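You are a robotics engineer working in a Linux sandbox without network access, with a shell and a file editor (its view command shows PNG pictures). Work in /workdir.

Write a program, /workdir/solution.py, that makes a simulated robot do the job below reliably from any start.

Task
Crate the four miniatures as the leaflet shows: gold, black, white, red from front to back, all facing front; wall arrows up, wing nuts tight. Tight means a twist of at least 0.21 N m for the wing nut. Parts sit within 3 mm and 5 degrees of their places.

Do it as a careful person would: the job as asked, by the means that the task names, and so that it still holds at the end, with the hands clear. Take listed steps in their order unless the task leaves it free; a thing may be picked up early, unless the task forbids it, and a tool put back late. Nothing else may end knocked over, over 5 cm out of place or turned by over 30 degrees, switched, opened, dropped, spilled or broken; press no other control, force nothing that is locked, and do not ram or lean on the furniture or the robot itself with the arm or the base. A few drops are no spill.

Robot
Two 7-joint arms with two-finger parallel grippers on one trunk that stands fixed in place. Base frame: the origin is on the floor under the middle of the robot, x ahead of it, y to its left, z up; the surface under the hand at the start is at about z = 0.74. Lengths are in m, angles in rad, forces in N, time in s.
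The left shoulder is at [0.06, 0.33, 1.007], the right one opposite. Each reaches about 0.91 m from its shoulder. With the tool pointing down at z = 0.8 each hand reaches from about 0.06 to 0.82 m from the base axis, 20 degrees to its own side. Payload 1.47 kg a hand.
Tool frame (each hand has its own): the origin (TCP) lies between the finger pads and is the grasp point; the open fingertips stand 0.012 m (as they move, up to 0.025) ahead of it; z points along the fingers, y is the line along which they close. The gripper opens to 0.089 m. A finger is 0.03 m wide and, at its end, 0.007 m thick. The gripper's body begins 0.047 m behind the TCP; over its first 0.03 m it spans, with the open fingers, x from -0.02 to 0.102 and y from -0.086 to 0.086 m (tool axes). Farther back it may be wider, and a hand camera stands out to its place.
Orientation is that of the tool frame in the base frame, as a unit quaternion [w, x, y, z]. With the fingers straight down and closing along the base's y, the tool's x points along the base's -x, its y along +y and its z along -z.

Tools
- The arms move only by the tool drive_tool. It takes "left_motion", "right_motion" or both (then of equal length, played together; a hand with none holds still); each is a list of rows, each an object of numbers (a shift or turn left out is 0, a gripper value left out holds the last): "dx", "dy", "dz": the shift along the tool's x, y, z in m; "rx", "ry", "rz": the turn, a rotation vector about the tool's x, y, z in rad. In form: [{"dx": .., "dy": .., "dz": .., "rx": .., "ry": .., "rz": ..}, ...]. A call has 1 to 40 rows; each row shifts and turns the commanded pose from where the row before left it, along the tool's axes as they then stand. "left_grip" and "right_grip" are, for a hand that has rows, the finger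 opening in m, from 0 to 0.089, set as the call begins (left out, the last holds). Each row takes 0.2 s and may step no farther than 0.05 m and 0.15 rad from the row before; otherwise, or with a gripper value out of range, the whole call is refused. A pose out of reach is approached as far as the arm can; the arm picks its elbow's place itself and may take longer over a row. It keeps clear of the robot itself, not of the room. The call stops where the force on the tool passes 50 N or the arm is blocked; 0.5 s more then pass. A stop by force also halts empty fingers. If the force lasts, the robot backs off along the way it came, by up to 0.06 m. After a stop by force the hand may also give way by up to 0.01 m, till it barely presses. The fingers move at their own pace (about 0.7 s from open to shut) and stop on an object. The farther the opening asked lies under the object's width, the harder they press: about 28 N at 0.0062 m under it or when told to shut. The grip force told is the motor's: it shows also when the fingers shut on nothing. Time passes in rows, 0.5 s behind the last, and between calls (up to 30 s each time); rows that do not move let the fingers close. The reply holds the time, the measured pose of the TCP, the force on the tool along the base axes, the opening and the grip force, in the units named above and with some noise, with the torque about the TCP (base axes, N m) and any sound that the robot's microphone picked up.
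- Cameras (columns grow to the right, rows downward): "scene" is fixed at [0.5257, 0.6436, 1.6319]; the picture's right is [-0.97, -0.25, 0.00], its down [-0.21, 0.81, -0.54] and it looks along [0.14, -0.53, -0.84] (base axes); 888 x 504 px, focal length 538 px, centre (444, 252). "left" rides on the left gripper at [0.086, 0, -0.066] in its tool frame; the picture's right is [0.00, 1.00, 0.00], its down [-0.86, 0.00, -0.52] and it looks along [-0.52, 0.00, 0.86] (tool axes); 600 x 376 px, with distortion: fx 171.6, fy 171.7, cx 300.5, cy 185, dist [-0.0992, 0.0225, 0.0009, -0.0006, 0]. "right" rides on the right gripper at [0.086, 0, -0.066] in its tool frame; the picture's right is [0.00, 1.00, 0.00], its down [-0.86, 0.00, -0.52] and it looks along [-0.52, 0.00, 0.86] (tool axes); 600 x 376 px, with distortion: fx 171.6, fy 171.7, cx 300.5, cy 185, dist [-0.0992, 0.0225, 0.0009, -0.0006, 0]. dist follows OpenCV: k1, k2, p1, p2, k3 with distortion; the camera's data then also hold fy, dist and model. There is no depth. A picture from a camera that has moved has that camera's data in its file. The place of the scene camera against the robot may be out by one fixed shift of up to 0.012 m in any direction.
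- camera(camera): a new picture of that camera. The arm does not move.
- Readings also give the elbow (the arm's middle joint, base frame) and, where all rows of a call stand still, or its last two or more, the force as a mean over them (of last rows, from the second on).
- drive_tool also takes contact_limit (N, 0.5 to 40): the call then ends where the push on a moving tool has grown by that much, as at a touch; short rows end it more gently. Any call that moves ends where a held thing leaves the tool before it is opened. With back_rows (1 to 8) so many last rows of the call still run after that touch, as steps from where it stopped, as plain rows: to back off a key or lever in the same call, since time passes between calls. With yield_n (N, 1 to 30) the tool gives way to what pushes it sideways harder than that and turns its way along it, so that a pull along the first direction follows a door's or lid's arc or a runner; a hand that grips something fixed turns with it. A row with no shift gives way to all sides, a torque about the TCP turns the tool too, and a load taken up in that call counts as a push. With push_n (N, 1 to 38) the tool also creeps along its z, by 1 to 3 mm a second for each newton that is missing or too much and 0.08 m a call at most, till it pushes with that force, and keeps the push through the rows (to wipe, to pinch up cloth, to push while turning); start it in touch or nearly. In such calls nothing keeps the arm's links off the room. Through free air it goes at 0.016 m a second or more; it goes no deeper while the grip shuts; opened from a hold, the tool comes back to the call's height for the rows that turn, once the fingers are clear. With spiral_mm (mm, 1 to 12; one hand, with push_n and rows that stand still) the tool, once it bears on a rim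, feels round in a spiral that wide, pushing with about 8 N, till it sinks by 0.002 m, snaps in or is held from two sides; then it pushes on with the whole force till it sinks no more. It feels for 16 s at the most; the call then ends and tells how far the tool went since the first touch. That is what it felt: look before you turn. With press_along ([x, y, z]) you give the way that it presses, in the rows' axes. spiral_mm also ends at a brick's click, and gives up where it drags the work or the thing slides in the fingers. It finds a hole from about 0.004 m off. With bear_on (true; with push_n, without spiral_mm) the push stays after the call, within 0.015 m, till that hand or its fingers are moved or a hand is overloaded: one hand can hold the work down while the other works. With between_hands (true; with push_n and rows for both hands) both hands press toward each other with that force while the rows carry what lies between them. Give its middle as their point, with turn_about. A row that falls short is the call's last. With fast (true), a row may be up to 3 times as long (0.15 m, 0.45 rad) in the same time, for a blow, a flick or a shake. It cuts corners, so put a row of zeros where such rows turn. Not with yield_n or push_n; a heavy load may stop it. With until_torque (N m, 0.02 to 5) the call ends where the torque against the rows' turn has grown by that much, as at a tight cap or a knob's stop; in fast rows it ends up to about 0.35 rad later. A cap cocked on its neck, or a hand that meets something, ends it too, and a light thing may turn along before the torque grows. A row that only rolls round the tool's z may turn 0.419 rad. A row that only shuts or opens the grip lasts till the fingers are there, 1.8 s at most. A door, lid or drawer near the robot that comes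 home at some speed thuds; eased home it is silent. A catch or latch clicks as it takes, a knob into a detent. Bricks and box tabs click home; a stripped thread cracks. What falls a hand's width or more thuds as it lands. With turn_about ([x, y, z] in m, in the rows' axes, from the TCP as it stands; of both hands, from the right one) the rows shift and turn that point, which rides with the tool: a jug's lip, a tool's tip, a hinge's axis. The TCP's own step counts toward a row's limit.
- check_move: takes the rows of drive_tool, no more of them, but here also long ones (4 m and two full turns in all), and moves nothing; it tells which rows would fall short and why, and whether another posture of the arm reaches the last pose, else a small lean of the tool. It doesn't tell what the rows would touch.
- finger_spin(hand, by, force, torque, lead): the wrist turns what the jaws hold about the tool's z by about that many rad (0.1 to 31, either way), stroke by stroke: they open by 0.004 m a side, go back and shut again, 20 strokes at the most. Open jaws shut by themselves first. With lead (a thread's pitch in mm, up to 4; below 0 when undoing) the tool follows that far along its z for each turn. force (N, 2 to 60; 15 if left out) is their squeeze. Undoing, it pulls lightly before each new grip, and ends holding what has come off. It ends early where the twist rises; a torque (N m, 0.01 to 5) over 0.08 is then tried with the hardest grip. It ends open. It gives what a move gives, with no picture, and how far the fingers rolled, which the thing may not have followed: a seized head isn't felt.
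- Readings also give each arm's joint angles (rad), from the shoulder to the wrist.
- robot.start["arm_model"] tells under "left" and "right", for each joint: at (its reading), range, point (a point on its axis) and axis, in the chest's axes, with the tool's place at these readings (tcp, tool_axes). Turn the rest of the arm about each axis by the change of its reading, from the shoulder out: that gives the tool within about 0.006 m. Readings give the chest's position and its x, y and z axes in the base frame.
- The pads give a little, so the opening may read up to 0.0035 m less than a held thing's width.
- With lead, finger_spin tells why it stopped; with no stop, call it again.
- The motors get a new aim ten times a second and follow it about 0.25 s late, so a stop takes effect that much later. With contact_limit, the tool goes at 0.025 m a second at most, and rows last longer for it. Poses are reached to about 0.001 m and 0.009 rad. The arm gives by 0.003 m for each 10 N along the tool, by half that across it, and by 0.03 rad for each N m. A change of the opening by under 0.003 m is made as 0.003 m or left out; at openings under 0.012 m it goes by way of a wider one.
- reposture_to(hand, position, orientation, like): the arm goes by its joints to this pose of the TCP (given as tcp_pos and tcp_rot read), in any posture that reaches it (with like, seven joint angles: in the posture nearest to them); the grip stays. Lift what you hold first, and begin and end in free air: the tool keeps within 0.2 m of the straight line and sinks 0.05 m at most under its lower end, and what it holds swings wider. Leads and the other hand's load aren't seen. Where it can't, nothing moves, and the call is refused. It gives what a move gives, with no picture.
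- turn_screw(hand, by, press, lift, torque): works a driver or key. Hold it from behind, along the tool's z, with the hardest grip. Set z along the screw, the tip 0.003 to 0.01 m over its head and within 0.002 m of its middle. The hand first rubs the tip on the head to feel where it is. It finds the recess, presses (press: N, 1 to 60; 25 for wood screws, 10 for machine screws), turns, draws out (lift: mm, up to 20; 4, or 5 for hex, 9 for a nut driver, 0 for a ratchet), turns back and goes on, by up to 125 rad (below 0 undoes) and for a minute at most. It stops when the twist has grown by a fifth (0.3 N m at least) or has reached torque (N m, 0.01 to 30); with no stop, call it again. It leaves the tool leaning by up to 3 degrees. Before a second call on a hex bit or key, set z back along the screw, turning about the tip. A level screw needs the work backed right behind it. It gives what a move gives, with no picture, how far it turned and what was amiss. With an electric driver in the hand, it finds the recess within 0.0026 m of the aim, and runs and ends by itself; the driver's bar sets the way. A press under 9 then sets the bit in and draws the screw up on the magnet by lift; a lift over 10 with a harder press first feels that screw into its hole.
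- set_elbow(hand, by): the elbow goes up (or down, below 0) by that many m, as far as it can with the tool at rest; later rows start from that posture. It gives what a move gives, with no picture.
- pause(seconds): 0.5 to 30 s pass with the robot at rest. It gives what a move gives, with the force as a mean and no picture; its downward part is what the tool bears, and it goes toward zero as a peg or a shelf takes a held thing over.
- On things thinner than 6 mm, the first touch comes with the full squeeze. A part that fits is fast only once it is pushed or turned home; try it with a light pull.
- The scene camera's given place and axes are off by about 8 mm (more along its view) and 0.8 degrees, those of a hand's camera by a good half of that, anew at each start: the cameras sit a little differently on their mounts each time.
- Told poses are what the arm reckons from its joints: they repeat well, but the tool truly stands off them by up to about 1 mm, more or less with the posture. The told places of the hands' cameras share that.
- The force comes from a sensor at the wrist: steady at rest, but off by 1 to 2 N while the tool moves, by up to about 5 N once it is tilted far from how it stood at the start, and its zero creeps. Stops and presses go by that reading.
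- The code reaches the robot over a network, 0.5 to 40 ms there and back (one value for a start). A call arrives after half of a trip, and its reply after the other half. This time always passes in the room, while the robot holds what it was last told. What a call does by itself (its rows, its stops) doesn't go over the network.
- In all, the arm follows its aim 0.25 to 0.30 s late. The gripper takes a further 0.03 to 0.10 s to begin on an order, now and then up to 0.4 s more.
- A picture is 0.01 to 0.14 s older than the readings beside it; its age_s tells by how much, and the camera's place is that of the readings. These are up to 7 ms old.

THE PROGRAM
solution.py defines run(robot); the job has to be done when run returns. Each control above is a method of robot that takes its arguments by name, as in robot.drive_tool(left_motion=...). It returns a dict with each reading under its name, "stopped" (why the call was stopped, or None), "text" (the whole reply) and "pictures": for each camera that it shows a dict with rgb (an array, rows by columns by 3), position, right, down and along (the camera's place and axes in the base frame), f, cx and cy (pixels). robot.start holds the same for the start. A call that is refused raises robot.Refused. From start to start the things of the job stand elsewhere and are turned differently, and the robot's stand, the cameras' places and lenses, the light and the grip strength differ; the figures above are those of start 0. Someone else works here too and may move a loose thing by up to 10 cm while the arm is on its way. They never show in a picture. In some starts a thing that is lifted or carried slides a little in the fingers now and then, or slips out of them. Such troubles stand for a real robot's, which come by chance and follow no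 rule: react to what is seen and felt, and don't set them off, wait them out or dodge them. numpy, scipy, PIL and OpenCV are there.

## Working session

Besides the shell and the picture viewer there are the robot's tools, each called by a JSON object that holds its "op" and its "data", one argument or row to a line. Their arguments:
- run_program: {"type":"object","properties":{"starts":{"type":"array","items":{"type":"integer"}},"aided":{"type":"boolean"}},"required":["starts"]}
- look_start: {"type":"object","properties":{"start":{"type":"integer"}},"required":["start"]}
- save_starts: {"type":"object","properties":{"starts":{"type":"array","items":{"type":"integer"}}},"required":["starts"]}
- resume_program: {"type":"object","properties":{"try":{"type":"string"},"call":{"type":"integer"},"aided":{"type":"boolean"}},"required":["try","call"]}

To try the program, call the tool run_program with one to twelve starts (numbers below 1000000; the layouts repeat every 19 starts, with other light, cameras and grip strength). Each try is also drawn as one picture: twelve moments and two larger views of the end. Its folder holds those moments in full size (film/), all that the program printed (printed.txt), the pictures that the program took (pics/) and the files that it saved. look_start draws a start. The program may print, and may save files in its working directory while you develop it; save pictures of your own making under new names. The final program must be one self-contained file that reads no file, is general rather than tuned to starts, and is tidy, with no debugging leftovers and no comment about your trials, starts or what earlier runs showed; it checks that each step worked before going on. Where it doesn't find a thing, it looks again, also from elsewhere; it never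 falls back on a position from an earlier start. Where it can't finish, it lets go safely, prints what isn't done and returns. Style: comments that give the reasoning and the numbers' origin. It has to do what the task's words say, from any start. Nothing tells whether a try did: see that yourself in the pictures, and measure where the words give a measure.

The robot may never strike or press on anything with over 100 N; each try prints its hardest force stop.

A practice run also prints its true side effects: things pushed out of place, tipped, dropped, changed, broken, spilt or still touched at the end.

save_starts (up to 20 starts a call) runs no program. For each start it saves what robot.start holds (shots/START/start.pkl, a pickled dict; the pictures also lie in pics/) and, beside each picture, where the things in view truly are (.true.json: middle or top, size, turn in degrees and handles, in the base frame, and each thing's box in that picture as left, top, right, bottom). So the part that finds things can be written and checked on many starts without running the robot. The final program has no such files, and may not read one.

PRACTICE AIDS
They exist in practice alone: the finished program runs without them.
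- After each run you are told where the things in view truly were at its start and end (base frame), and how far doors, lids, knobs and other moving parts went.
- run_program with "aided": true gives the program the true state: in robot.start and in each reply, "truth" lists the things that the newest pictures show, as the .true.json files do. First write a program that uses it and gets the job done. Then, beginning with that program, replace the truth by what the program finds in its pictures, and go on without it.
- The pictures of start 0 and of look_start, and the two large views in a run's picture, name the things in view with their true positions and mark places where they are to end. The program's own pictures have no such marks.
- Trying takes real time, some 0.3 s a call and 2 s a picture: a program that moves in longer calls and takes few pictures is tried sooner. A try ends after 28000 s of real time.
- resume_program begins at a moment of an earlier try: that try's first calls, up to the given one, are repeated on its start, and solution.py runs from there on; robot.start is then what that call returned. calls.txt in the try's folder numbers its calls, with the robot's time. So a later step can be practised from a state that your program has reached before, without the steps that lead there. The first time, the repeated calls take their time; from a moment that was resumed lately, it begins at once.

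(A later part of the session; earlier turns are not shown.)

```bash
cd /workdir; cat src/60_plan.py src/70_job.py
```

```text
# ------------------------------------------------------------------ planning

# The tool in the part's frame; the shut jaws may stand closer than the width by the give.
Hold = collections.namedtuple("Hold", "pose width give cost")
Way = collections.namedtuple("Way", "poses angles opening cost")  # from a grasp up into free air
Move = collections.namedtuple("Move", "arm hold source goal target")

# Where the fingers take each kind of part, in mm: its width, the heights of the fingertips over
# its underside, and the places along it; best first.  Tips stay 1.5 mm or more over what it rests on.
GRIPS = {
    "black comb": (26, (9, 13), (0, 32, -32)),
    "blue comb": (26, (16.5,), (0, 32, -32)),
    "miniature": (13, (72, 78), (0, 25, -25)),
    "wall": (5, (95,), (0, 25, -25)),
    "lid": (20, (8,), (0, 20, -20)),
    "batten": (18, (2.5,), (0, 30, -30, 62, -62)),
    "nut": (2.5, (NUT_BODY + 2, NUT_BODY + 3.5), (0,)),
}
# Set on its edge and tipped by this many degrees, a long part falls onto its next side: that is about 10 more
# than brings its middle over the edge, and leaves the lower finger clear of the mat.
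TIPPED = {"black comb": 55, "blue comb": 56, "batten": 45}
PINCH = 20.0        # holds that cost this much leave it open how the part sits in the fingers
FINGER = 15.0       # half a finger's width, mm


def hold_at(rest, tips, yaw, lean, width, give, cost):
    """The hold on a part that lies in this pose, with the middle of the fingertips' edge at this point (mm)."""
    tool = pointing_down(np.array(tips) * MM, yaw, lean * DEG) @ shift(z=-tip_reach(width * MM))
    return Hold(inverse(rest) @ tool, width * MM, give * MM, cost)


@functools.lru_cache(maxsize=None)
def holds(kind):
    """The ways to hold a part, best first.  A lean along the part brings far and near places into reach."""
    width, heights, places = GRIPS[kind]
    found, give = [], 14 if "comb" in kind else 2       # foam gives by about 9 mm
    for yaw, lean, height, along in itertools.product((0, np.pi), range(-40, 70, 10), heights, places):
        # With a lean, one corner of the tip is the lowest; it keeps that height.
        if kind != "nut" or lean == 0:
            found.append(hold_at(np.eye(4), (along, 0, height + FINGER * abs(np.sin(lean * DEG))), yaw, lean, width, give,
                                 (lean / 20) ** 2 + abs(along) / 12 + heights.index(height) - lean / 400))
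    if kind == "nut":
        # Lying, with only its wing tips in the pads' corners, it can be stood up.
        rest = resting(kind, 90)[0]
        found += [hold_at(rest, (0, -17, 1.5), yaw * DEG, 0, 32, give, 6) for yaw in (90, -90)]
        # Where the board's edge or a neighbour forbids that, any pinch will do to lay it elsewhere.
        for yaw, aside in itertools.product(np.arange(12) * np.pi / 6, (0, 6, -6, 11, -11)):
            found.append(hold_at(rest, (aside * np.cos(yaw), aside * np.sin(yaw), 1.5), yaw, 0, 32, 30,
                                 PINCH + abs(aside) / 6 + abs(np.cos(yaw)) + abs(np.sin(2 * yaw))))
    elif kind in TIPPED:
        # On its side or upside down, a long part is taken by its top, 7 to 9 mm deep.
        for roll, yaw, lean, along in itertools.product(RESTS[kind][1:], (0, np.pi), (0, 20, -20, 40), (0, 32, -32)):
            rest, (_, width, height) = resting(kind, roll)
            tips = 0.63 * height / MM + FINGER * abs(np.sin(lean * DEG)) / 2
            found.append(hold_at(rest, (along, 0, tips), yaw, lean, width / MM, give, 6 + (lean / 20) ** 2 + abs(along) / 12))
    return sorted(found, key=lambda hold: hold.cost)


class Room:
    """What is known to stand where, and ways for the arms through it."""

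    ROOMY = 0.025       # kept on swings, whose exact path the robot chooses
    CLOSE = 0.0008      # kept by the fingers on straight moves

    def __init__(self, arms):
        self.arms, self.things, self.fixtures = arms, [], []
        arms[0].other, arms[1].other = arms[::-1]

    def furnish(self, board, front, right):
        """The bench, the wall on its right, the shelves (from 1.45 m) and the leaflet.  That stands anywhere
        behind the board and leans back by more than 30 degrees, so a wedge along the board is kept free."""
        back, top = MAT[0] + BOARD_RIM + 5, (1.45 - board.pose[2, 3]) / MM
        solids = (box((front / MM, 900), (-900, 900), (-60, -BOARD_THICK), drawn=False),
                  box((-1200, 900), (right / MM - 100, right / MM), (-300, 900), drawn=False),
                  box((-900, 900), (-900, 900), (top, top + 100), drawn=False),
                  slab(((back, -BOARD_THICK), (back + 190, 300), (900, 300), (900, -BOARD_THICK)), (-300, 700), drawn=False))
        self.fixtures = [Thing("fixture", board.pose, Shape([solid])) for solid in solids]

    def near(self, low, high, skip):
        """The standing things whose bounds reach into a box."""
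        return [t for t in self.things + self.fixtures if t.hand is None and t not in skip
                and (t.extent[0] < high).all() and (t.extent[1] > low).all()]

    def clearance(self, movers, skip=(), far=ROOMY):
        """How near the (shape, pose) pairs come to anything, up to far."""
        for shape, pose in movers:
            skin = apply(pose, shape.skin)
            for thing in self.near(skin.min(0) - far, skin.max(0) + far, skip):
                far = min(far, thing.shape.clearance(apply(inverse(thing.pose), skin), far).min(),
                          shape.clearance(apply(inverse(pose) @ thing.pose, thing.shape.skin), far).min())
                if far <= 0:
                    return far
        return far

    def link_clearance(self, arm, angles, theirs):
        """How near an arm's links come to the room and to the balls round the other arm."""
        balls, least = arm.linkage.bulges(angles), self.ROOMY
        for thing in self.near(balls[:, :3].min(0) - 0.1, balls[:, :3].max(0) + 0.1, ()):
            least = min(least, (thing.shape.clearance(apply(inverse(thing.pose), balls[:, :3])) - balls[:, 3]).min())
        mine = arm.hull(angles)
        return min(least, (np.linalg.norm(mine[:, None, :3] - theirs[:, :3], axis=2) - mine[:, 3:] - theirs[:, 3]).min())

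    def posture(self, arm, tool, near=None):
        """Joint angles for a tool pose with the links clear and the other arm parked, or None.
        Folded back farther than 1.2 rad at the shoulder, the robot refuses to swing."""
        angles = arm.linkage.solve(tool, near)
        clear = angles is not None and angles[1] > -1.2 and self.link_clearance(arm, angles, arm.other.parked_hull) > 0.012
        return angles if clear else None

    def way(self, arm, part, pose, hold):
        """The way by which an arm lifts a part from this pose (or brings it there), or None."""
        tool = pose @ hold.pose
        angles = self.posture(arm, tool)
        if angles is None:
            return None
        # Under 12 mm the fingers would go by way of a wider opening.
        for cost, opening in enumerate(np.maximum(hold.width + np.array([0.014, 0.009, 0.005]), 0.013)):
            gripper = gripper_shape(opening)
            if all(self.clearance([(gripper, shift(z=z) @ tool)], [part], 0.003) > self.CLOSE for z in (0, 0.015)):
                break
        else:
            return None
        # Better an arm on its own side, with the wrist's roll far from its stops.
        cost = 0.4 * cost + 15 * max(-tool[1, 3] * arm.side - 0.12, 0) + 0.3 * max(abs(angles[6]) - 2.4, 0)
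        if part.kind == "nut" and tool[2, 3] > 0.85:        # on its stud, it will be turned clockwise
            cost += max(-arm.linkage.wrist_up * angles[6], 0)
        poses, carried, free = [tool], inverse(hold.pose), None
        inward = unit((arm.linkage.shoulder - tool[:3, 3]) * (1, 1, 0))
        while len(poses) < 20:
            # Straight up while that is in reach; then, once the part is free, up and toward the shoulder.
            for step in (np.array([0, 0, 0.02]), 0.02 * inward + (0, 0, 0.01)):
                tool = shift(*step) @ poses[-1]
                movers = [(gripper, tool), (part.shape, tool @ carried)]
                higher = self.posture(arm, tool, angles)
                if higher is not None and self.clearance(movers[:1 + step[:2].any()], [part], 0.005) > (
                        0.004 if step[:2].any() else self.CLOSE):
                    cost += 0.15 * step[:2].any()
                    break
            else:
                return free
            poses, angles = poses + [tool], higher
            if tool[2, 3] - poses[0][2, 3] > 0.075 and self.clearance(movers, [part]) >= self.ROOMY:
                free = Way(poses, angles, opening, cost)
                low = np.vstack([apply(at, shape.corners) for shape, at in movers]).min(0)
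                if not self.near(np.r_[tool[:2, 3] - 0.13, low[2] - self.ROOMY], tool[:3, 3] + 0.13, [part] + self.fixtures):
                    break
        return free

    def best_move(self, part, pose, goals, dearest=PINCH):
        """The cheapest way for one arm to take a part from this pose to one of the goals, or None."""
        best, least = None, np.inf
        for hold in holds(part.kind):
            if hold.cost >= min(least, dearest):
                break
            for arm in self.arms:
                tools = [at @ hold.pose for at in goals]
                if not arm.linkage.may_reach(pose @ hold.pose) or not any(map(arm.linkage.may_reach, tools)):
                    continue
                source = self.way(arm, part, pose, hold)
                for goal in goals if source else ():
                    target = self.way(arm, part, goal, hold)
                    if target:
                        cost = hold.cost + source.cost + target.cost + 0.1 * np.abs(source.angles - target.angles).max()
                        if cost < least and self.joins(arm, part, hold, source, target):
                            best, least = Move(arm, hold, source, goal, target), cost
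                        if len(goals) > 4:
                            break
            least -= 0.05 if best else 0        # a fair move ends the search soon
        return best

    def joins(self, arm, part, hold, source, target):
        """Whether there are routes to the one way, and with the part from there to the other."""
        empty, theirs = [(gripper_shape(source.opening), np.eye(4))], arm.other.parked_hull
        loaded = empty + [(part.shape, inverse(hold.pose))]
        return (self.route(arm, arm.park, source.angles, empty, theirs)
                and self.route(arm, source.angles, target.angles, loaded, theirs, [part]))

    def route(self, arm, start, goal, carried, theirs, skip=()):
        """Postures that lead from start to goal with room all round, or None.  carried lists the
        (shape, pose) pairs on the tool.  Raising the shoulder gives the detours."""
        def room(angles):
            tool = arm.linkage.forward(angles)[0]
            return min(self.clearance([(shape, tool @ pose) for shape, pose in carried], skip),
                       self.link_clearance(arm, angles, theirs) + 0.008)

        def free(a, b):
            count = int(np.abs((b - a) * (12, 12, 8, 10, 6, 6, 4)).max()) + 1
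            return all(room(a + (b - a) * (k + 1) / count) > needed for k in range(count))

        needed, raised = min(0.018, 0.8 * room(start), 0.8 * room(goal)), -np.eye(7)[1]
        options = [[]] + [vias for up in (0.15, -0.1, 0.3, 0.5) for vias in (
            [(start + goal) / 2 + up * raised], [start + up * raised], [goal + up * raised],
            [start + up * raised, goal + up * raised])] + [[arm.park], [start + 0.3 * raised, arm.park, goal + 0.3 * raised]]
        for vias in options:
            if all(via[1] > -1.25 for via in vias) and all(map(free, [start] + vias, vias + [goal])):
                return vias + [goal]
        return None

    def camera_posture(self, arm, point, distance, yaw):
        """A posture from which the camera looks down at a point, about as asked; or None."""
        for farther, aside, lean in itertools.product((1, 1.15, 1.35), (0, 25, -25, 55, -55), (20, 5, 35, -10, 50)):
            tool = pointing_down((0, 0, 0), yaw + aside * DEG, lean * DEG)
            camera = tool @ TOLD_MOUNT
            tool[:3, 3] = point - camera[:3, 3] - farther * distance * camera[:3, 2]
            angles = self.posture(arm, tool)
            if angles is not None and self.clearance([(gripper_shape(arm.opening), tool)]) >= self.ROOMY:
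                return angles
        return None

    def watch_postures(self, arm, point, theirs):
        """Postures, nearest first, from which the camera sees a point from the front corner on the arm's own
        side.  The hand stands upright enough to fit in there; the point lies toward the wide picture's side."""
        for distance, bearing, mirror in itertools.product((0.17, 0.2, 0.24, 0.28, 0.33), (50, 65, 35, 80), SIDES):
            yaw = np.pi - arm.side * bearing * DEG
            away = turn(z=yaw)[:3, 0]
            tool = turn(*30 * DEG * np.cross((0, 0, 1), away)) @ pointing_down((0, 0, 0), yaw + mirror * np.pi / 2, 20 * DEG)
            tool[:3, 3] = point + distance * (away + (0, 0, 0.55)) - (tool @ TOLD_MOUNT)[:3, 3]
            angles = self.posture(arm, tool)
            if (angles is not None and self.link_clearance(arm, angles, theirs) > 0.02
                    and self.clearance([(gripper_shape(arm.opening), tool)]) >= self.ROOMY):
                yield angles


# ------------------------------------------------------------------ the cell: moving about and looking

class Trouble(Exception):
    """A step did not work out."""


class Lost(Exception):
    """A part is gone for good, so the job can't be finished."""


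class Missing(Trouble):
    def __init__(self, part):
        super().__init__(f"the {part.kind} is not where it should be")
        self.part = part


LOOSE_PARTS = {"lid": 1, "blue comb": 2, "black comb": 2, "batten": 2, "nut": 4}
# How far fits may move a camera's mount, and the board or the crate; both stand level.
MOUNT_SLACK = (0.005, 0.005, 0.005, 0.01, 0.01, 0.01)
LEVEL = (0.004, 0.004, 0.003, 0.002, 0.002, 0.02)


def note(*a): pass


class Cell:
    """The arms, and what they have found on the bench."""

    def __init__(self, robot):
        self.robot = robot
        self.arms = self.left, self.right = [Arm(robot, hand) for hand in ("left", "right")]
        self.room = Room(self.arms)
        self.things = self.room.things
        self.board = self.crate = self.edges = None

    def parts(self, kind, placed=False):
        return [t for t in self.things if t.kind == kind and (t.seat is not None) == placed]

    def swing(self, arm, angles):
        """Takes an arm to a posture past the other one as it stands.  False if it didn't get there."""
        carried = [(gripper_shape(arm.opening), np.eye(4))] + ([(arm.held.shape, arm.held.pose)] if arm.held else [])
        route = self.room.route(arm, arm.angles, angles, carried, arm.other.hull(arm.other.angles))
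        if not route:
            return False
        arrived = all(map(arm.swing, route))
        arm.parked = arrived and angles is arm.park
        return arrived

    def go(self, arm, angles):
        """Takes an arm to a posture, with the other one parked."""
        arm.retreat()
        if angles is not arm.park and not arm.other.parked:
            self.go(arm.other, arm.other.park)
        for _ in range(3):
            if self.swing(arm, angles):
                return
            note('go failed', arm.hand, arm.angles, angles, arm.reply['stopped'])
            arm.parked = False
            arm.move(shift(z=0.04) @ arm.pose, contact_limit=10)
        raise Trouble(f"the {arm.hand} arm found no way")

    def look_at(self, arm, point, distance, yaw):
        """A list with one picture of a point, or with none if the arm can't look there."""
        angles = self.room.camera_posture(arm, np.array(point), distance, yaw * DEG)
        if angles is None:
            return []
        self.go(arm, angles)
        return [arm.look()]

    def scan(self, arm, spots, distance):
        """Pictures of (x, y, yaw) spots on the board."""
        return [view for x, y, yaw in spots
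                for view in self.look_at(arm, apply(self.board.pose, (x, y, 0)), distance, yaw)]

    def place_board(self, views):
        pose = find_board(views, 0.74 + BOARD_THICK * MM)
        if pose is not None:
            self.board = Thing("board", pose)
            for arm in self.arms:
                arm.mount.colour = mat_colour([v for v in views if v.hand == arm.hand], self.board)
            self.edges = bench_edges(views, self.board)
            self.room.furnish(self.board, *self.edges)
        return pose is not None

    def chart(self, views, cell, around=None):
        """A chart of the bench, or of 0.25 m of it round a point, and where on it something can lie."""
        xs, ys = (self.edges[0] - 0.05, 0.27), (self.edges[1], 0.47)
        if around is not None:
            xs, ys = (np.clip(np.add(at, (-0.25, 0.25)), *limits)
                      for at, limits in zip(apply(inverse(self.board.pose), around), (xs, ys)))
        known = [t for t in self.things if t is not self.board and t.hand is None]
        chart = Chart(self.board.pose, xs, ys, cell, views, known)
        return chart, known, (chart.xs[:, None] > self.edges[0] + 0.005) & (chart.xs[:, None] < 0.2) & (chart.ys > self.edges[1] + 0.02)

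    def find(self, kind, views, count, around=None):
        """Up to that many parts of a kind that are not known yet."""
        chart, known, allowed = self.chart(views, 2 * MM if kind == "nut" else 3 * MM, around)
        if kind == "nut":
            return [nut for score, nut in search_nuts(chart, self.board, known, allowed, count)[:count] if score > 0.18]
        return search(kind, chart, self.board, known + [self.board], allowed, count)

    def survey(self):
        """Finds the board, calibrates the cameras on it and on the crate, and finds all parts.
        Returns the pictures."""
        views = [arm.view(self.robot.start["pictures"][arm.hand]) for arm in self.arms]
        if not self.place_board(views):
            for arm in self.arms:
                arm.swing(arm.park)
                views.append(arm.look())
            if not self.place_board(views):
                raise Trouble("the board is not in sight")
        # Until the parts are known, all over the board counts as taken up to the studs' height.
        self.things.append(Thing("fixture", self.board.pose, Shape([box((-200, 200), (-500, 430), (0, 140), drawn=False)])))
        views += self.scan(self.right, [(0, -0.25, 0)], 0.42) + self.scan(self.left, [(0, 0.25, 0)], 0.42)
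        self.place_board(views)
        racked = [Thing(kind, pose) for kind in ("miniature", "wall") for pose in rack_places(kind, self.board)]
        self.things[:] = [self.board] + racked
        self.crate = self.spot_crate(views)
        self.things.append(self.crate)
        views += self.scan(self.left, [(0.05, 0.27, 0), (-0.05, 0.27, 0), (-0.15, 0.27, 0)], 0.32)
        middle = apply(self.crate.pose, (0, 0, 0.06))
        for arm, yaws in ((self.left, (70, 0, -100)), (self.right, (100, 0, -70))):
            views += [view for yaw in yaws for view in self.look_at(arm, middle - (0.04, 0, 0), 0.26, yaw)]
        self.calibrate(views[2:])
        views += self.scan(self.right, [(-0.09, -0.16, 0), (0.08, -0.2, 20), (0.06, -0.4, 20), (-0.09, -0.4, 0)], 0.28)
        self.sort_racks(racked, views[2:])
        self.find_loose(views[2:], LOOSE_PARTS)
        return views[2:]

    def spot_crate(self, views):
        """The crate's floor is a wooden square like the lid, but lies nearer the board's middle."""
        chart, _, allowed = self.chart(views, 4 * MM)
        wood, shown = chart.draw(lambda view: [likeness(view, "wood", "bench")], FLOOR * MM)
        (score, place), = chart.rectangles(wood, 1 - wood, shown, (0.176, 0.176), np.arange(-20, 21, 4) * DEG,
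                                           (np.abs(chart.xs[:, None]) < 0.1) & (np.abs(chart.ys) < 0.12), 1)
        note('crate', score, as_six(inverse(self.board.pose) @ place) * 1000)
        if score < 0.15:
            raise Trouble("the crate is not in sight")
        return Thing("crate", place)

    def calibrate(self, views):
        """The mounts are up to 20 mm off.  Crate and board bring them close; only then are the fingers,
        which lie so near that they shift by many pixels, found where the model has them."""
        free = {self.crate: LEVEL, self.board: LEVEL, **{arm.mount: MOUNT_SLACK for arm in self.arms}}
        known = [self.crate, self.board]
        for targets, reaches in ((known, (14, 9, 5, 3)), (known + [v.gripper for v in views], (8, 5, 3, 2))):
            support = fit(views, targets, free, self.things, reaches)
        note('calibrated', np.round([s[0] for s in support], 2), [as_six(inverse(TOLD_MOUNT) @ a.mount.pose) * 1000 for a in self.arms])
        if min(support[0][0], support[1][0]) < 0.5:
            raise Trouble("the cameras could not be calibrated")
        self.edges = bench_edges(views, self.board)
        self.room.furnish(self.board, *self.edges)

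    def sort_racks(self, racked, views):
        """Measures what stands in the racks, and tells the miniatures' colours and which way each part faces."""
        places = [pose for kind in ("miniature", "wall") for pose in rack_places(kind, self.board)]
        for part, part.pose in zip(racked, places):
            support = fit(nearest_views(views, part.middle, 4), [part], {part: slack_at_rest(part)}, self.things)[0][0]
            note(part.kind, round(support, 2))
        if not name_frames(self.parts("miniature"), views, self.things):
            raise Trouble("the miniatures are not in sight")
        for part in racked:
            check = faces_forward if part.kind == "miniature" else arrows_up
            proper = check(part, views, self.things)
            for aside in (-0.14, 0.14):
                if proper is None:
                    proper = check(part, self.look_at(self.left, part.middle + (aside - 0.05, 0, 0), 0.24, 0), self.things)
            if proper is not None and not proper:
                note('FLIPPED', part.kind)
                part.pose = part.pose @ about_middle(part, turn(z=np.pi) if part.kind == "miniature" else turn(y=np.pi))

    def find_loose(self, views, counts):
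        """Finds the parts that lie about; for any that are missing, it looks again from elsewhere."""
        for spots in ([], [(-0.14, -0.05, 40), (-0.14, -0.3, -40), (0.1, -0.3, 50), (0, -0.48, -30)], [(-0.14, 0.15, 0), (0, 0.3, 40)]):
            for x, y, yaw in spots:
                views = views + self.scan(self.right if y < 0 else self.left, [(x, y, yaw)], 0.25)
            missing = {kind: count - sum(t.kind == kind for t in self.things) for kind, count in counts.items()}
            for kind, count in missing.items():
                found = self.find(kind, views, count) if count else []
                self.things += found
                missing[kind] -= len(found)
            note('missing', missing)
            if not any(missing.values()):
                return

    def refine(self, views, rise):
        """Fits all parts and both mounts together, on a board that has been felt to lie this much higher."""
        for thing in self.things:
            thing.pose = shift(z=rise) @ thing.pose
        for arm in self.arms:
            arm.mount.pose = shift(z=-rise) @ arm.mount.pose
        self.board.pose = flat(*self.board.pose[:3, 3], yaw_of(self.board.pose))
        bed(self.crate, self.board)
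        parts = [t for t in self.things if t.kind in GRIPS and t.kind != "nut"]
        free = {t: slack_at_rest(t, overhangs(t, self.board)) for t in parts}
        free.update({t: np.multiply(LEVEL, (1, 1, 0, 0, 0, 1)) for t in (self.crate, self.board)})
        free.update({arm.mount: MOUNT_SLACK for arm in self.arms})
        fit(views, parts + [self.crate, self.board], free, self.things, (4, 3, 2, 2))
        for thing in parts:
            bed(thing, self.board)
        self.room.furnish(self.board, *self.edges)
        note('refined', [as_six(inverse(TOLD_MOUNT) @ a.mount.pose) * 1000 for a in self.arms])

    def free_spots(self, part, zones=()):
        """Upright poses on the mat, well clear of all else and outside the zones; first those that both arms reach easily."""
        racks = Thing("racks", self.board.pose, Shape([box((-140, 140), (140, 400), (0, 20), drawn=False)]))
        others = [t for t in self.things if t not in (part, self.board) and t.hand is None] + [racks]
        spots = [self.board.pose @ flat(x * MM, y * MM, 0, yaw * DEG)
                 for x in range(-140, 141, 20) for y in range(-400, 141, 10) for yaw in (0, 90)[:1 + (part.kind != "nut")]]
        # A nut needs room for a slanting hand; long parts are laid close by the crate, to leave that room.
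        room, beside = (0.04, 0.22) if part.kind == "nut" else (0.02, 0.1)
        spots.sort(key=lambda spot: np.hypot((spot[0, 3] - 0.44) / 2, spot[1, 3] - self.crate.pose[1, 3] + beside))
        given = []
        for spot in spots:
            skin = apply(spot, part.shape.skin)
            if ((np.abs(apply(inverse(self.board.pose), skin)[:, :2]) / MM < MAT).all()
                    and all(np.abs(spot - earlier).max() > 0.025 for earlier in given)
                    and all(t.distance(skin) > room for t in others) and all(zone.distance(skin) > 0 for zone in zones)):
                given.append(spot)
                yield spot

    def nearer_arm(self, point):
        return self.left if point[1] > 0.05 else self.right

    def look_closer(self, nut):
        """From 0.15 m a pixel is 1 mm, which a nut needs."""
        arm = self.nearer_arm(nut.middle)
        views = [view for yaw in (0, 70, -70) for view in self.look_at(arm, nut.middle, 0.15, yaw)]
        others = [t for t in self.things if t not in (nut, self.board) and t.hand is None]
        score, found = settle_nut(shift(*nut.middle), views, self.board, others) if views else (1, nut)
        note('   closer %.2f' % score, nut.middle * 1000, '->', found.middle * 1000, 'x', found.pose[:3, 0], 'z', found.pose[:3, 2], [v.n for v in views])
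        if score < 0.18:
            raise Missing(nut)
        nut.pose, nut.vague = found.pose, False
        bed(nut, self.board)

    def seek(self, part):
        """Finds a part that has been moved or has fallen: near its last place, or else anywhere on the bench.
        Returns it, or None."""
        self.things[:] = [t for t in self.things if t is not part]
        place = np.r_[part.middle[:2], part.extent[0][2]]
        views = [view for offset, yaw in (((0, 0, 0), 0), ((-0.04, -0.07, 0), 50), ((-0.04, 0.07, 0), -50), ((-0.13, 0, 0), 0))
                 for view in self.look_at(self.nearer_arm(place), place + offset, 0.26, yaw)]
        known = list(self.things)
        if part.kind in LOOSE_PARTS:
            self.things += self.find(part.kind, views, 1, place)
            self.find_loose(views, {part.kind: LOOSE_PARTS[part.kind]})
        else:
            best = (0.55, None)
            for slide in (0, 10, -10, 20, -20):
                thing = Thing(part.kind, part.pose @ shift(slide * MM))
                (support, count), = fit(views, [thing], {thing: (0.005, 0.003, 0.003, 0.03, 0.03, 0.03)}, known, (8, 5, 3, 2))
                if support > best[0]:
                    best, thing.colour = (support, thing), part.colour
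            self.things += [best[1]] * (best[1] is not None)
        found = next((t for t in self.things if t not in known), None)
        note('SOUGHT', part.kind, part.middle * 1000, found and (found.middle * 1000, found.pose[2, :3]), [v.n for v in views])
        return found
```

```bash
cd /workdir; cat src/80_handle.py
```

```text
# ------------------------------------------------------------------ handling parts

# How far over their seats (mm) two kinds of part are let go.  A wall slides home in its grooves;
# any lower, the opening finger would shove the miniatures.  A nut slips down to where its thread takes.
LET_GO = collections.defaultdict(float, wall=9.0, nut=6.0)
# How far over its seat each kind of part first meets what guides it, in mm.
ENTRY = {"black comb": 5, "miniature": 16, "blue comb": 14, "wall": POST_TOP - FLOOR,
         "lid": STUD_TOP - POST_TOP, "batten": STUD_TOP - POST_TOP - LID_THICK,
         "nut": STUD_TOP - POST_TOP - LID_THICK - BATTEN_THICK}
# How far a fit may move the crate between two looks, a part in its seat, one in the fingers,
# and the camera of the watching arm, which truly stands up to 1 mm off its readings.
NUDGED = (0.003, 0.003, 0.001, 0.002, 0.002, 0.02)
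SEATED = (0.002, 0.002, 0.002, 0.02, 0.02, 0.02)
GRIPPED = np.array((0.003, 0.0002, 0.003, 0.003, 0.04, 0.003))      # in the tool's axes
ASKEW = (0.001, 0.001, 0.001, 0.004, 0.004, 0.004)
EMPTY = 0.0012      # jaws that stand closer than this hold nothing
# Aims (mm) for a part that catches on the rim of its seat; the errors of sight stay under 1.5 mm.
FEELS = [(0, 0), (0, 0)] + [(r * np.cos(a), r * np.sin(a)) for r in (0.8, 1.5) for a in np.arange(6) * 2.4 + r]


def gripping(arm, part):
    """Whether the shut jaws stand as wide as the part."""
    hold = part.move.hold
    return max(hold.width - hold.give, EMPTY) < arm.opening < hold.width + 0.002


def between_pads(pose, hold):
    """A part's pose on the tool as the pads allow it: centred and in line with them, but slid and swung at will."""
    return nudge(as_six(pose @ hold.pose) * (1, 0, 1, 0, 1, 0)) @ inverse(hold.pose)


class Handler(Cell):
    """Takes parts up and sets them down."""

    def watch(self, worker, way, point):
        """Brings the idle arm to look on from the side: a hand's own camera sees a flat part
        only edge on, and can't tell how it has swung or slid between the pads."""
        lowest = worker.linkage.solve(way.poses[0], way.angles)
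        theirs = np.vstack([worker.hull(angles) for angles in (worker.angles, lowest) if angles is not None])
        for angles in itertools.islice(self.room.watch_postures(worker.other, point, theirs), 4):
            if self.swing(worker.other, angles):
                break
        note('   watch', not worker.other.parked, worker.other.pose[:3, 3] - point)

    def observe(self, arm):
        """The working hand's picture, and the other's if it is looking on."""
        views = [arm.look()]
        if not arm.other.parked:
            views.append(arm.other.look())
            views[1].watched, views[1].mount = views[0], copy.copy(views[1].mount)
        return views

    def shell(self):
        """The crate, and the parts on top that hide most of it from above once it is shut."""
        return [self.crate] + self.parts("lid", True) + self.parts("batten", True)

    def follow_crate(self, views, but=None):
        """Measures the crate anew.  A true fit finds 0.65 to 0.85 of its edges, a false one under 0.6."""
        bed(self.crate, self.board)
        free = {self.crate: NUDGED, **{v.mount: ASKEW for v in views if v.watched}}
        before = [thing.pose for thing in free]
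        best, poses = 0.5, before
        for yaw, reaches in [(0, (5, 3, 2))] + [(yaw, (14, 9, 5, 3, 2)) for yaw in (0, 3, -3, 6, -6)]:
            self.arrange(free, [before[0] @ turn(z=yaw * DEG)] + before[1:])
            supports, counts = np.transpose(fit(views, [t for t in self.shell() if t is not but], free, self.things, reaches))
            if counts.sum() > 100 and np.average(supports, weights=counts) > best + 0.01:
                best, poses = np.average(supports, weights=counts), [thing.pose for thing in free]
            if best > 0.65 or counts.sum() <= 100:
                break
        self.arrange(free, poses)
        note('   crate', '%.2f %d' % (best, counts.sum()), yaw, as_six(inverse(before[0]) @ self.crate.pose) * 1000, 'views', [v.n for v in views])

    def arrange(self, things=(), poses=()):
        """Gives things these poses; what is packed goes along with the crate."""
        for thing, pose in zip(things, poses):
            thing.pose = pose
        for part in self.things:
            if part.seat is not None:
                part.pose = self.crate.pose @ part.seat

    def measure(self, part, views):
        """Measures the crate, and against it a part that is held or packed.  False if the part isn't seen there."""
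        self.follow_crate(views, part)
        before, slack, guesses = part.pose, np.array(SEATED), [part.pose]
        if part.hand:
            # It may have slid down by some mm, and swung.  A nut is too small to be measured better than it was gripped.
            slack = (GRIPPED.reshape(2, 3) @ np.abs(before[:3, :3])).ravel()
            slack *= (0.2, 1, 1, 1, 0.3, 1) if part.kind == "nut" else 1
            guesses = [turn(y=swung * DEG) @ between_pads(before @ shift(z=-slid * MM), part.move.hold)
                       for slid, swung in ((0, 0), (4, 0), (8, 0), (4, 6), (4, -6), (12, 0))]
        best, pose = 0.0, before
        for part.pose in guesses:
            reaches = (8, 5, 3, 2) if part.hand and part.kind != "nut" else (4, 2)
            (support, count), = fit(views, [part], {part: slack}, self.things, reaches)
            if support > best + 0.03:
                best, pose = support, part.pose
            if best > 0.65:
                break
        seen = best > 0.45 and count > 30
        part.pose = pose if seen else before
        if seen:
            free = {self.crate: np.multiply(NUDGED, 0.5), part: slack / 2, **{v.mount: ASKEW for v in views if v.watched}}
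            fit(views, [t for t in self.shell() if t is not part] + [part], free, self.things, (2, 2))
        part.seat = None if part.hand else inverse(self.crate.pose) @ part.pose
        note('   ', part.kind, '%.2f %d' % (best, count), as_six(part.pose @ part.move.hold.pose if part.hand else part.seat) * 1000)
        self.arrange()
        return seen

    def check_hold(self, arm):
        if not gripping(arm, arm.held):
            raise Trouble(f"the {arm.held.kind} has left the fingers")

    def creep(self, arm, *goals):
        """Moves where nothing should be touched, slowly enough to stop softly if something is."""
        if not arm.move(*goals, step=5 * MM, contact_limit=8):
            raise Trouble(f"the {arm.hand} hand was stopped on its way down")

    def descend(self, arm, way, height):
        """Comes down a way until this high over its end."""
        self.go(arm, way.angles)
        arm.exit = way.poses
        self.creep(arm, *[pose for pose in way.poses[::-1] if pose[2, 3] > way.poses[0][2, 3] + height - MM])

    def touch_mat(self):
        """Sight leaves the board's height open by 3 mm, too much for a nut.  One touch with shut fingers,
        on a spot where a nut could stand, settles it.  Returns how much higher it lies than was seen."""
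        arm, probe = self.right, Thing("nut", np.eye(4))
        way = next(filter(None, (self.room.way(arm, probe, spot, holds("nut")[0]) for spot in self.free_spots(probe))), None)
        if way is None:
            raise Trouble("no spot on the mat is free")
        arm.grip(0)
        self.descend(arm, way, 0)
        rest = arm.read("contact_force")[2]
        for _ in range(18):
            arm.move(shift(z=-MM) @ arm.aim)
            if arm.read("contact_force")[2] > rest + 2:
                rise = arm.pose[2, 3] - tip_reach(0) - self.board.pose[2, 3]
                note('TOUCH rise %.2f z %.2f' % (rise * 1000, (rise + self.board.pose[2, 3]) * 1000), arm.read("contact_force")[2] - rest, arm.opening)
                arm.retreat()
                return rise
        raise Trouble("the mat is not where it was seen")

    def confirm(self, part, view):
        """Measures a part anew where it lies.  False if it isn't there: true fits find 0.55 to 0.9 of its edges."""
        if part.seat is not None:
            self.measure(part, [view])
            return True
        before, small = part.pose, part.kind == "nut"
        (support, count), = fit([view], [part], {part: slack_at_rest(part)}, self.things, (4, 3, 2) if small else (8, 5, 3, 2))
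        note('   confirm', '%.2f %d' % (support, count), as_six(inverse(before) @ part.pose) * 1000, 'views', view.n)
        seen = support > (0.35 if small else 0.5) and count >= 20
        part.pose = part.pose if seen else before
        if small:
            bed(part, self.board)
        return seen or count < 20

    def grasp(self, part, move):
        """Shuts the fingers on a part."""
        arm, way, part.move = move.arm, move.source, move
        arm.retreat()
        arm.grip(way.opening)
        # A last look from 60 mm up, in case someone has moved the part.
        self.descend(arm, way, 0.06)
        if self.confirm(part, arm.look()):
            tool = part.pose @ move.hold.pose
            # A part that leans on the board's edge would drop off it, so the lower finger meets it first.
            tool = tool @ shift(y=MM * np.sign(tool[2, 1]) * (abs(tool[2, 1]) > 0.15))
            self.creep(arm, shift(z=0.04) @ tool)
            # A lying nut's lower wing may touch the ground, so the fingers feel for that and stay just over it.
            feel = 2.5 * MM * (part.kind == "nut" and part.pose[2, 2] < 0.7)
            if arm.move(shift(z=6 * MM) @ tool, step=5 * MM, contact_limit=6):
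                if not arm.move(shift(z=-feel) @ tool, step=MM, contact_limit=4) and feel:
                    note('   ground', (arm.pose[:3, 3] - tool[:3, 3]) * 1000, arm.read('contact_force'))
                    arm.move(shift(z=MM) @ arm.aim)
            note('   down', as_six(inverse(tool) @ arm.pose) * 1000, arm.read('contact_force'), arm.reply['stopped'], 'q3 %.2f' % arm.angles[2])
            if arm.pose[2, 3] < tool[2, 3] + 3 * MM:
                arm.grip(0)
                note('   shut %.1f' % (arm.opening * 1000), arm.read('contact_force'), arm.read('gripper_force'))
                if gripping(arm, part):
                    return
                arm.grip(way.opening)
        raise Missing(part)

    def pick(self, part, move):
        arm = move.arm
        self.grasp(part, move)
        part.origin = part.pose
        part.pose = between_pads(inverse(arm.pose) @ part.pose, move.hold)
        arm.held, part.hand, part.seat = part, arm.hand, None
        if "comb" in part.kind and part.origin[2, 2] > 0.7:
            part.shape = comb_shape(part.kind, round(arm.opening / MM + 0.5))
        if arm.move(shift(z=0.025) @ arm.aim, step=6 * MM):
            arm.retreat()
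        self.check_hold(arm)

    def release(self, arm, opening):
        part = arm.held
        part.pose, part.shape, part.hand, arm.held = arm.pose @ part.pose, SHAPES[part.kind], None, None
        arm.grip(opening)
        note('   open', arm.read('contact_force'))
        if abs(arm.aim[2, 1]) > 0.5:        # a tipped part lies on the lower finger, which is drawn out from under it
            arm.move(arm.aim @ shift(z=-0.03), step=4 * MM)
        arm.move(shift(z=0.02) @ arm.aim, step=5 * MM)

    def lower(self, arm, tool, entry, beyond=4 * MM):
        """Lowers the tool by feel to a pose and a little beyond.  Returns how far above the pose it ended.
        A stop takes effect 0.25 s late, so the rows are short wherever a touch is likely."""
        rest = arm.read("contact_force")
        legs = [(entry - 4 * MM, MM), (3 * MM, 4 * MM)] if entry > 0.01 else []
        legs, eased = legs + [(-beyond, MM)], 0
        while legs and eased < 6:
            height, step = legs[0]
            if arm.move(shift(z=height) @ tool, step=step, contact_limit=4):
                legs.pop(0)
                continue
            aside = (arm.read("contact_force") - rest) * (1, 1, 0)
            note('   stop', (arm.pose[:3, 3] - tool[:3, 3]) * 1000, arm.read('contact_force') - rest)
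            if np.linalg.norm(aside) < 1.5:
                break
            # It binds in its guides: give way to that, at the arm's 0.15 mm for each newton and a little more.
            tool, eased = shift(*0.25 * MM * aside) @ tool, eased + 1
        note('   lowered', (arm.pose[:3, 3] - tool[:3, 3]) * 1000, arm.read('contact_force') - rest, 'q3 %.2f' % arm.angles[2])
        return arm.pose[2, 3] - tool[2, 3]

    def set_down(self, arm, goal, way):
        """Sets the held part down, by feel."""
        part = arm.held
        self.descend(arm, way, 0.04)
        if arm.opening < EMPTY:
            raise Trouble(f"the {part.kind} has left the fingers")
        tool = goal @ inverse(part.pose)
        if arm.move(shift(z=6 * MM) @ tool, step=4 * MM, contact_limit=4):
            self.lower(arm, tool, 0)
        self.release(arm, way.opening)
        part.vague = part.kind == "nut"
        arm.retreat()

    def allowance(self, kind, seat):
        """The seat, moved as the parts under it have settled within their play."""
        if kind == "miniature":
            (y0, x0), (y1, x1) = sorted(tuple(t.seat[1::-1, 3]) for t in self.parts("black comb", True))
            return shift((x0 + x1) / 2) @ seat @ turn(z=-(x1 - x0) / (y1 - y0))
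        if kind == "blue comb":
            tops = [apply(t.seat, [(-seat[1, 3], 0, FRAME_HEIGHT * MM)])[0, 0] for t in self.parts("miniature", True)]
            return shift(np.mean(tops)) @ seat
        return seat

    def insert(self, part, move, seat):
        """Brings the held part into a seat (crate's frame), down to where it is let go."""
        arm, way, entry = move.arm, move.target, (ENTRY[part.kind] - LET_GO[part.kind]) * MM
        self.go(arm, way.angles)
        self.check_hold(arm)
        self.watch(arm, way, apply(move.goal, (0, 0, entry)))
        self.measure(part, self.observe(arm))
        arm.exit = way.poses
        for feel in FEELS:
            def aim():
                place = shift(*np.array(feel) * MM, LET_GO[part.kind] * MM) @ self.allowance(part.kind, seat)
                return self.crate.pose @ place @ inverse(part.pose)

            above = [pose for pose in way.poses[::-1] if arm.aim[2, 3] > pose[2, 3] > aim()[2, 3] + entry + 0.03]
            self.creep(arm, *above, shift(z=entry + 10 * MM) @ aim())
            self.check_hold(arm)
            self.measure(part, self.observe(arm))
            tool = arm.centre(shift(z=entry + 3 * MM) @ aim()) @ aim()
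            height = self.lower(arm, tool, entry, 0 if part.kind == "wall" else 4 * MM)
            self.check_hold(arm)
            if height < min(3 * MM, 0.6 * entry):
                note('   feel', feel)
                return
            arm.move(shift(z=tool[2, 3] + entry + 8 * MM - arm.aim[2, 3]) @ arm.aim, step=8 * MM)
        raise Trouble(f"the {part.kind} doesn't go in")

    def leave(self, part, move):
        """Lets go of a part in its seat and measures how it sits.  False if it isn't seen there."""
        self.release(move.arm, move.target.opening)
        move.arm.retreat()
        part.seat = inverse(self.crate.pose) @ shift(z=-LET_GO[part.kind] * MM) @ part.pose
        self.arrange()
        return self.measure(part, self.observe(move.arm))

    def drag(self, part, goal):
        """Slides the crate over the mat to a pose, held by one of its own parts."""
        move = self.room.best_move(part, part.pose, [goal @ part.seat])
        if not move:
            raise Trouble("the crate can't be slid")
        arm = move.arm
        self.grasp(part, move)
        # Loaded, it slides at 6 N; much more means that something is in its way.
        start, slide = arm.pose, goal @ inverse(self.crate.pose)
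        arm.move(flat(*slide[:2, 3], 0, yaw_of(slide)) @ arm.aim, step=4 * MM, contact_limit=15)
        note('   dragged', as_six(slide) * 1000, (arm.pose[:3, 3] - start[:3, 3]) * 1000, arm.read('contact_force'), arm.read('moment'), arm.opening, arm.reply['stopped'])
        self.arrange([self.crate], [arm.pose @ inverse(start) @ self.crate.pose])
        arm.grip(move.target.opening)
        arm.exit = move.target.poses
        arm.retreat()
        self.follow_crate([arm.look()])


# ------------------------------------------------------------------ screwing a nut down

# Open by 19 mm, the fingers make a fork that clears the nut's body by 3 mm a side and meets the wings
# after 0.55 rad.  The fingertips go in at 4 mm over the batten, and back over the wings at 29 mm.
FORK, PLAY, FORK_LOW, FORK_HIGH = 0.019, 0.55, 4.0, 29.0
# A stroke runs this far to each side of the middle of the wrist's range, which leaves 1.1 rad for tightening.
STROKE = (np.pi + PLAY) / 2
# Torques in N m: a nut runs at 0.03; the task asks 0.21, and the reading is good to about 0.03.
SNUG, TIGHT = 0.1, 0.3


class Fastener(Handler):
    def spanner(self, arm, nut, height, roll):
        """The upright tool over a nut's stud; at roll 0 the wrist is in the middle of its range."""
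        stud = apply(self.crate.pose, nut.seat[:3, 3])
        x, y, _ = stud - arm.linkage.shoulder
        return pointing_down(stud + (0, 0, height * MM + tip_reach(FORK)), np.arctan2(y, x) - roll)

    def roll_of(self, arm, nut, pose):
        return wrap(yaw_of(self.spanner(arm, nut, 0, 0)) - yaw_of(pose))

    def start_thread(self, arm, nut, seat):
        """A third of a turn under a light push (1 mm of the arm's give is 3 N) makes the thread take."""
        # The nut has found the stud better than the camera could.
        nut.seat = shift(*apply(inverse(self.crate.pose) @ arm.pose, nut.pose[:3, 3])[:2], seat[2, 3])
        self.go(arm.other, arm.other.park)
        arm.move(shift(z=-MM) @ arm.aim)
        arm.roll(min(2.1, 2.8 - self.roll_of(arm, nut, arm.aim)), 0.2, until_torque=2 * SNUG)
        note('   started', arm.pose[:3, 3] * 1000, arm.read('contact_force'), arm.read('moment'), arm.opening, arm.reply['stopped'])
        self.release(arm, FORK)
        self.mark_wings(nut, arm.aim)

    def mark_wings(self, nut, pose):
        nut.seat = flat(*nut.seat[:3, 3], yaw_of(inverse(self.crate.pose) @ pose))
        self.arrange()

    def engage(self, arm, nut):
        """Winds the wrist back over the wings and lowers the fork round them.  Returns the roll."""
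        for error in (0, 0.5, -0.5, 1.0, -1.0, 1.5):
            roll = (self.roll_of(arm, nut, nut.pose) + error + 2.4) % np.pi - 2.4
            now = self.roll_of(arm, nut, arm.aim)
            arm.move(self.spanner(arm, nut, FORK_HIGH, now))
            arm.roll(roll - now)
            if abs(arm.angles[2]) > 0.5:
                # The elbow has drifted.  The swing that sets it upright dips by about 12 mm on its way.
                high = self.spanner(arm, nut, FORK_HIGH + 30, roll)
                angles = arm.linkage.solve(high)
                note('   elbow', arm.angles, angles)
                if angles is not None and arm.move(high):
                    arm.swing(angles)
                arm.move(self.spanner(arm, nut, FORK_HIGH, roll))
            if arm.move(self.spanner(arm, nut, FORK_LOW, roll), step=5 * MM, contact_limit=4):
                return roll
            note('   fork blocked', arm.pose[:3, 3] * 1000 - nut.pose[:3, 3] * 1000, arm.read('contact_force'), error)
        raise Trouble("the fingers don't go round the nut")

    def screw_down(self, nut):
        """Half a turn a stroke till the nut is snug, which takes six turns; then it is tightened."""
        arm = nut.move.arm
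        if np.linalg.norm(arm.pose[:3, 3] - nut.middle) > 0.04:
            arm.grip(FORK)
            self.descend(arm, nut.move.target, 0.06)
            self.follow_crate([arm.look()])
        while nut.turns < 10:
            roll = self.engage(arm, nut)
            idle = arm.read("moment")[2]
            ran = arm.roll(STROKE - roll, until_torque=SNUG)
            end = self.roll_of(arm, nut, arm.aim)
            nut.turns += max(end - PLAY - roll, 0.1) / (2 * np.pi)
            self.mark_wings(nut, arm.aim @ turn(z=-PLAY))
            note('   stroke %.2f' % nut.turns, 'roll %.2f %.2f' % (roll, end), arm.pose[:3, 3] * 1000, arm.read('contact_force'), arm.read('moment'), arm.opening, 'q3 %.2f' % arm.angles[2], ran)
            if not ran and self.tighten(arm, nut, idle):
                note('   TIGHT after %.2f turns' % nut.turns)
                arm.retreat()
                return
        raise Trouble("the nut doesn't take on its thread")

    def tighten(self, arm, nut, idle):
        """Open jaws would be prised apart, so they shut on the nut's body, and the wings come to bear on the pads.
        The torque is read at rest after each small step; it rises by 5 N m a rad at the most."""
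        arm.roll(-0.3)
        arm.grip(0)
        torque, steps = 0.0, 0
        while torque < TIGHT and self.roll_of(arm, nut, arm.aim) < 2.85 and steps < 30:
            arm.roll(np.clip((TIGHT + 0.04 - torque) / 5, 0.015, 0.06))
            torque, steps = arm.read("moment")[2] - idle, steps + 1
        note('   torque %.2f' % torque, 'idle', idle, 'steps', steps, 'roll %.3f' % self.roll_of(arm, nut, arm.pose), arm.read('contact_force'), arm.opening)
        # Across the shut pads the wings stand 0.3 rad behind.
        self.mark_wings(nut, arm.aim @ turn(z=-0.3))
        arm.roll(-0.1)
        arm.grip(FORK)
        arm.roll(-0.2)
        return torque >= TIGHT
```

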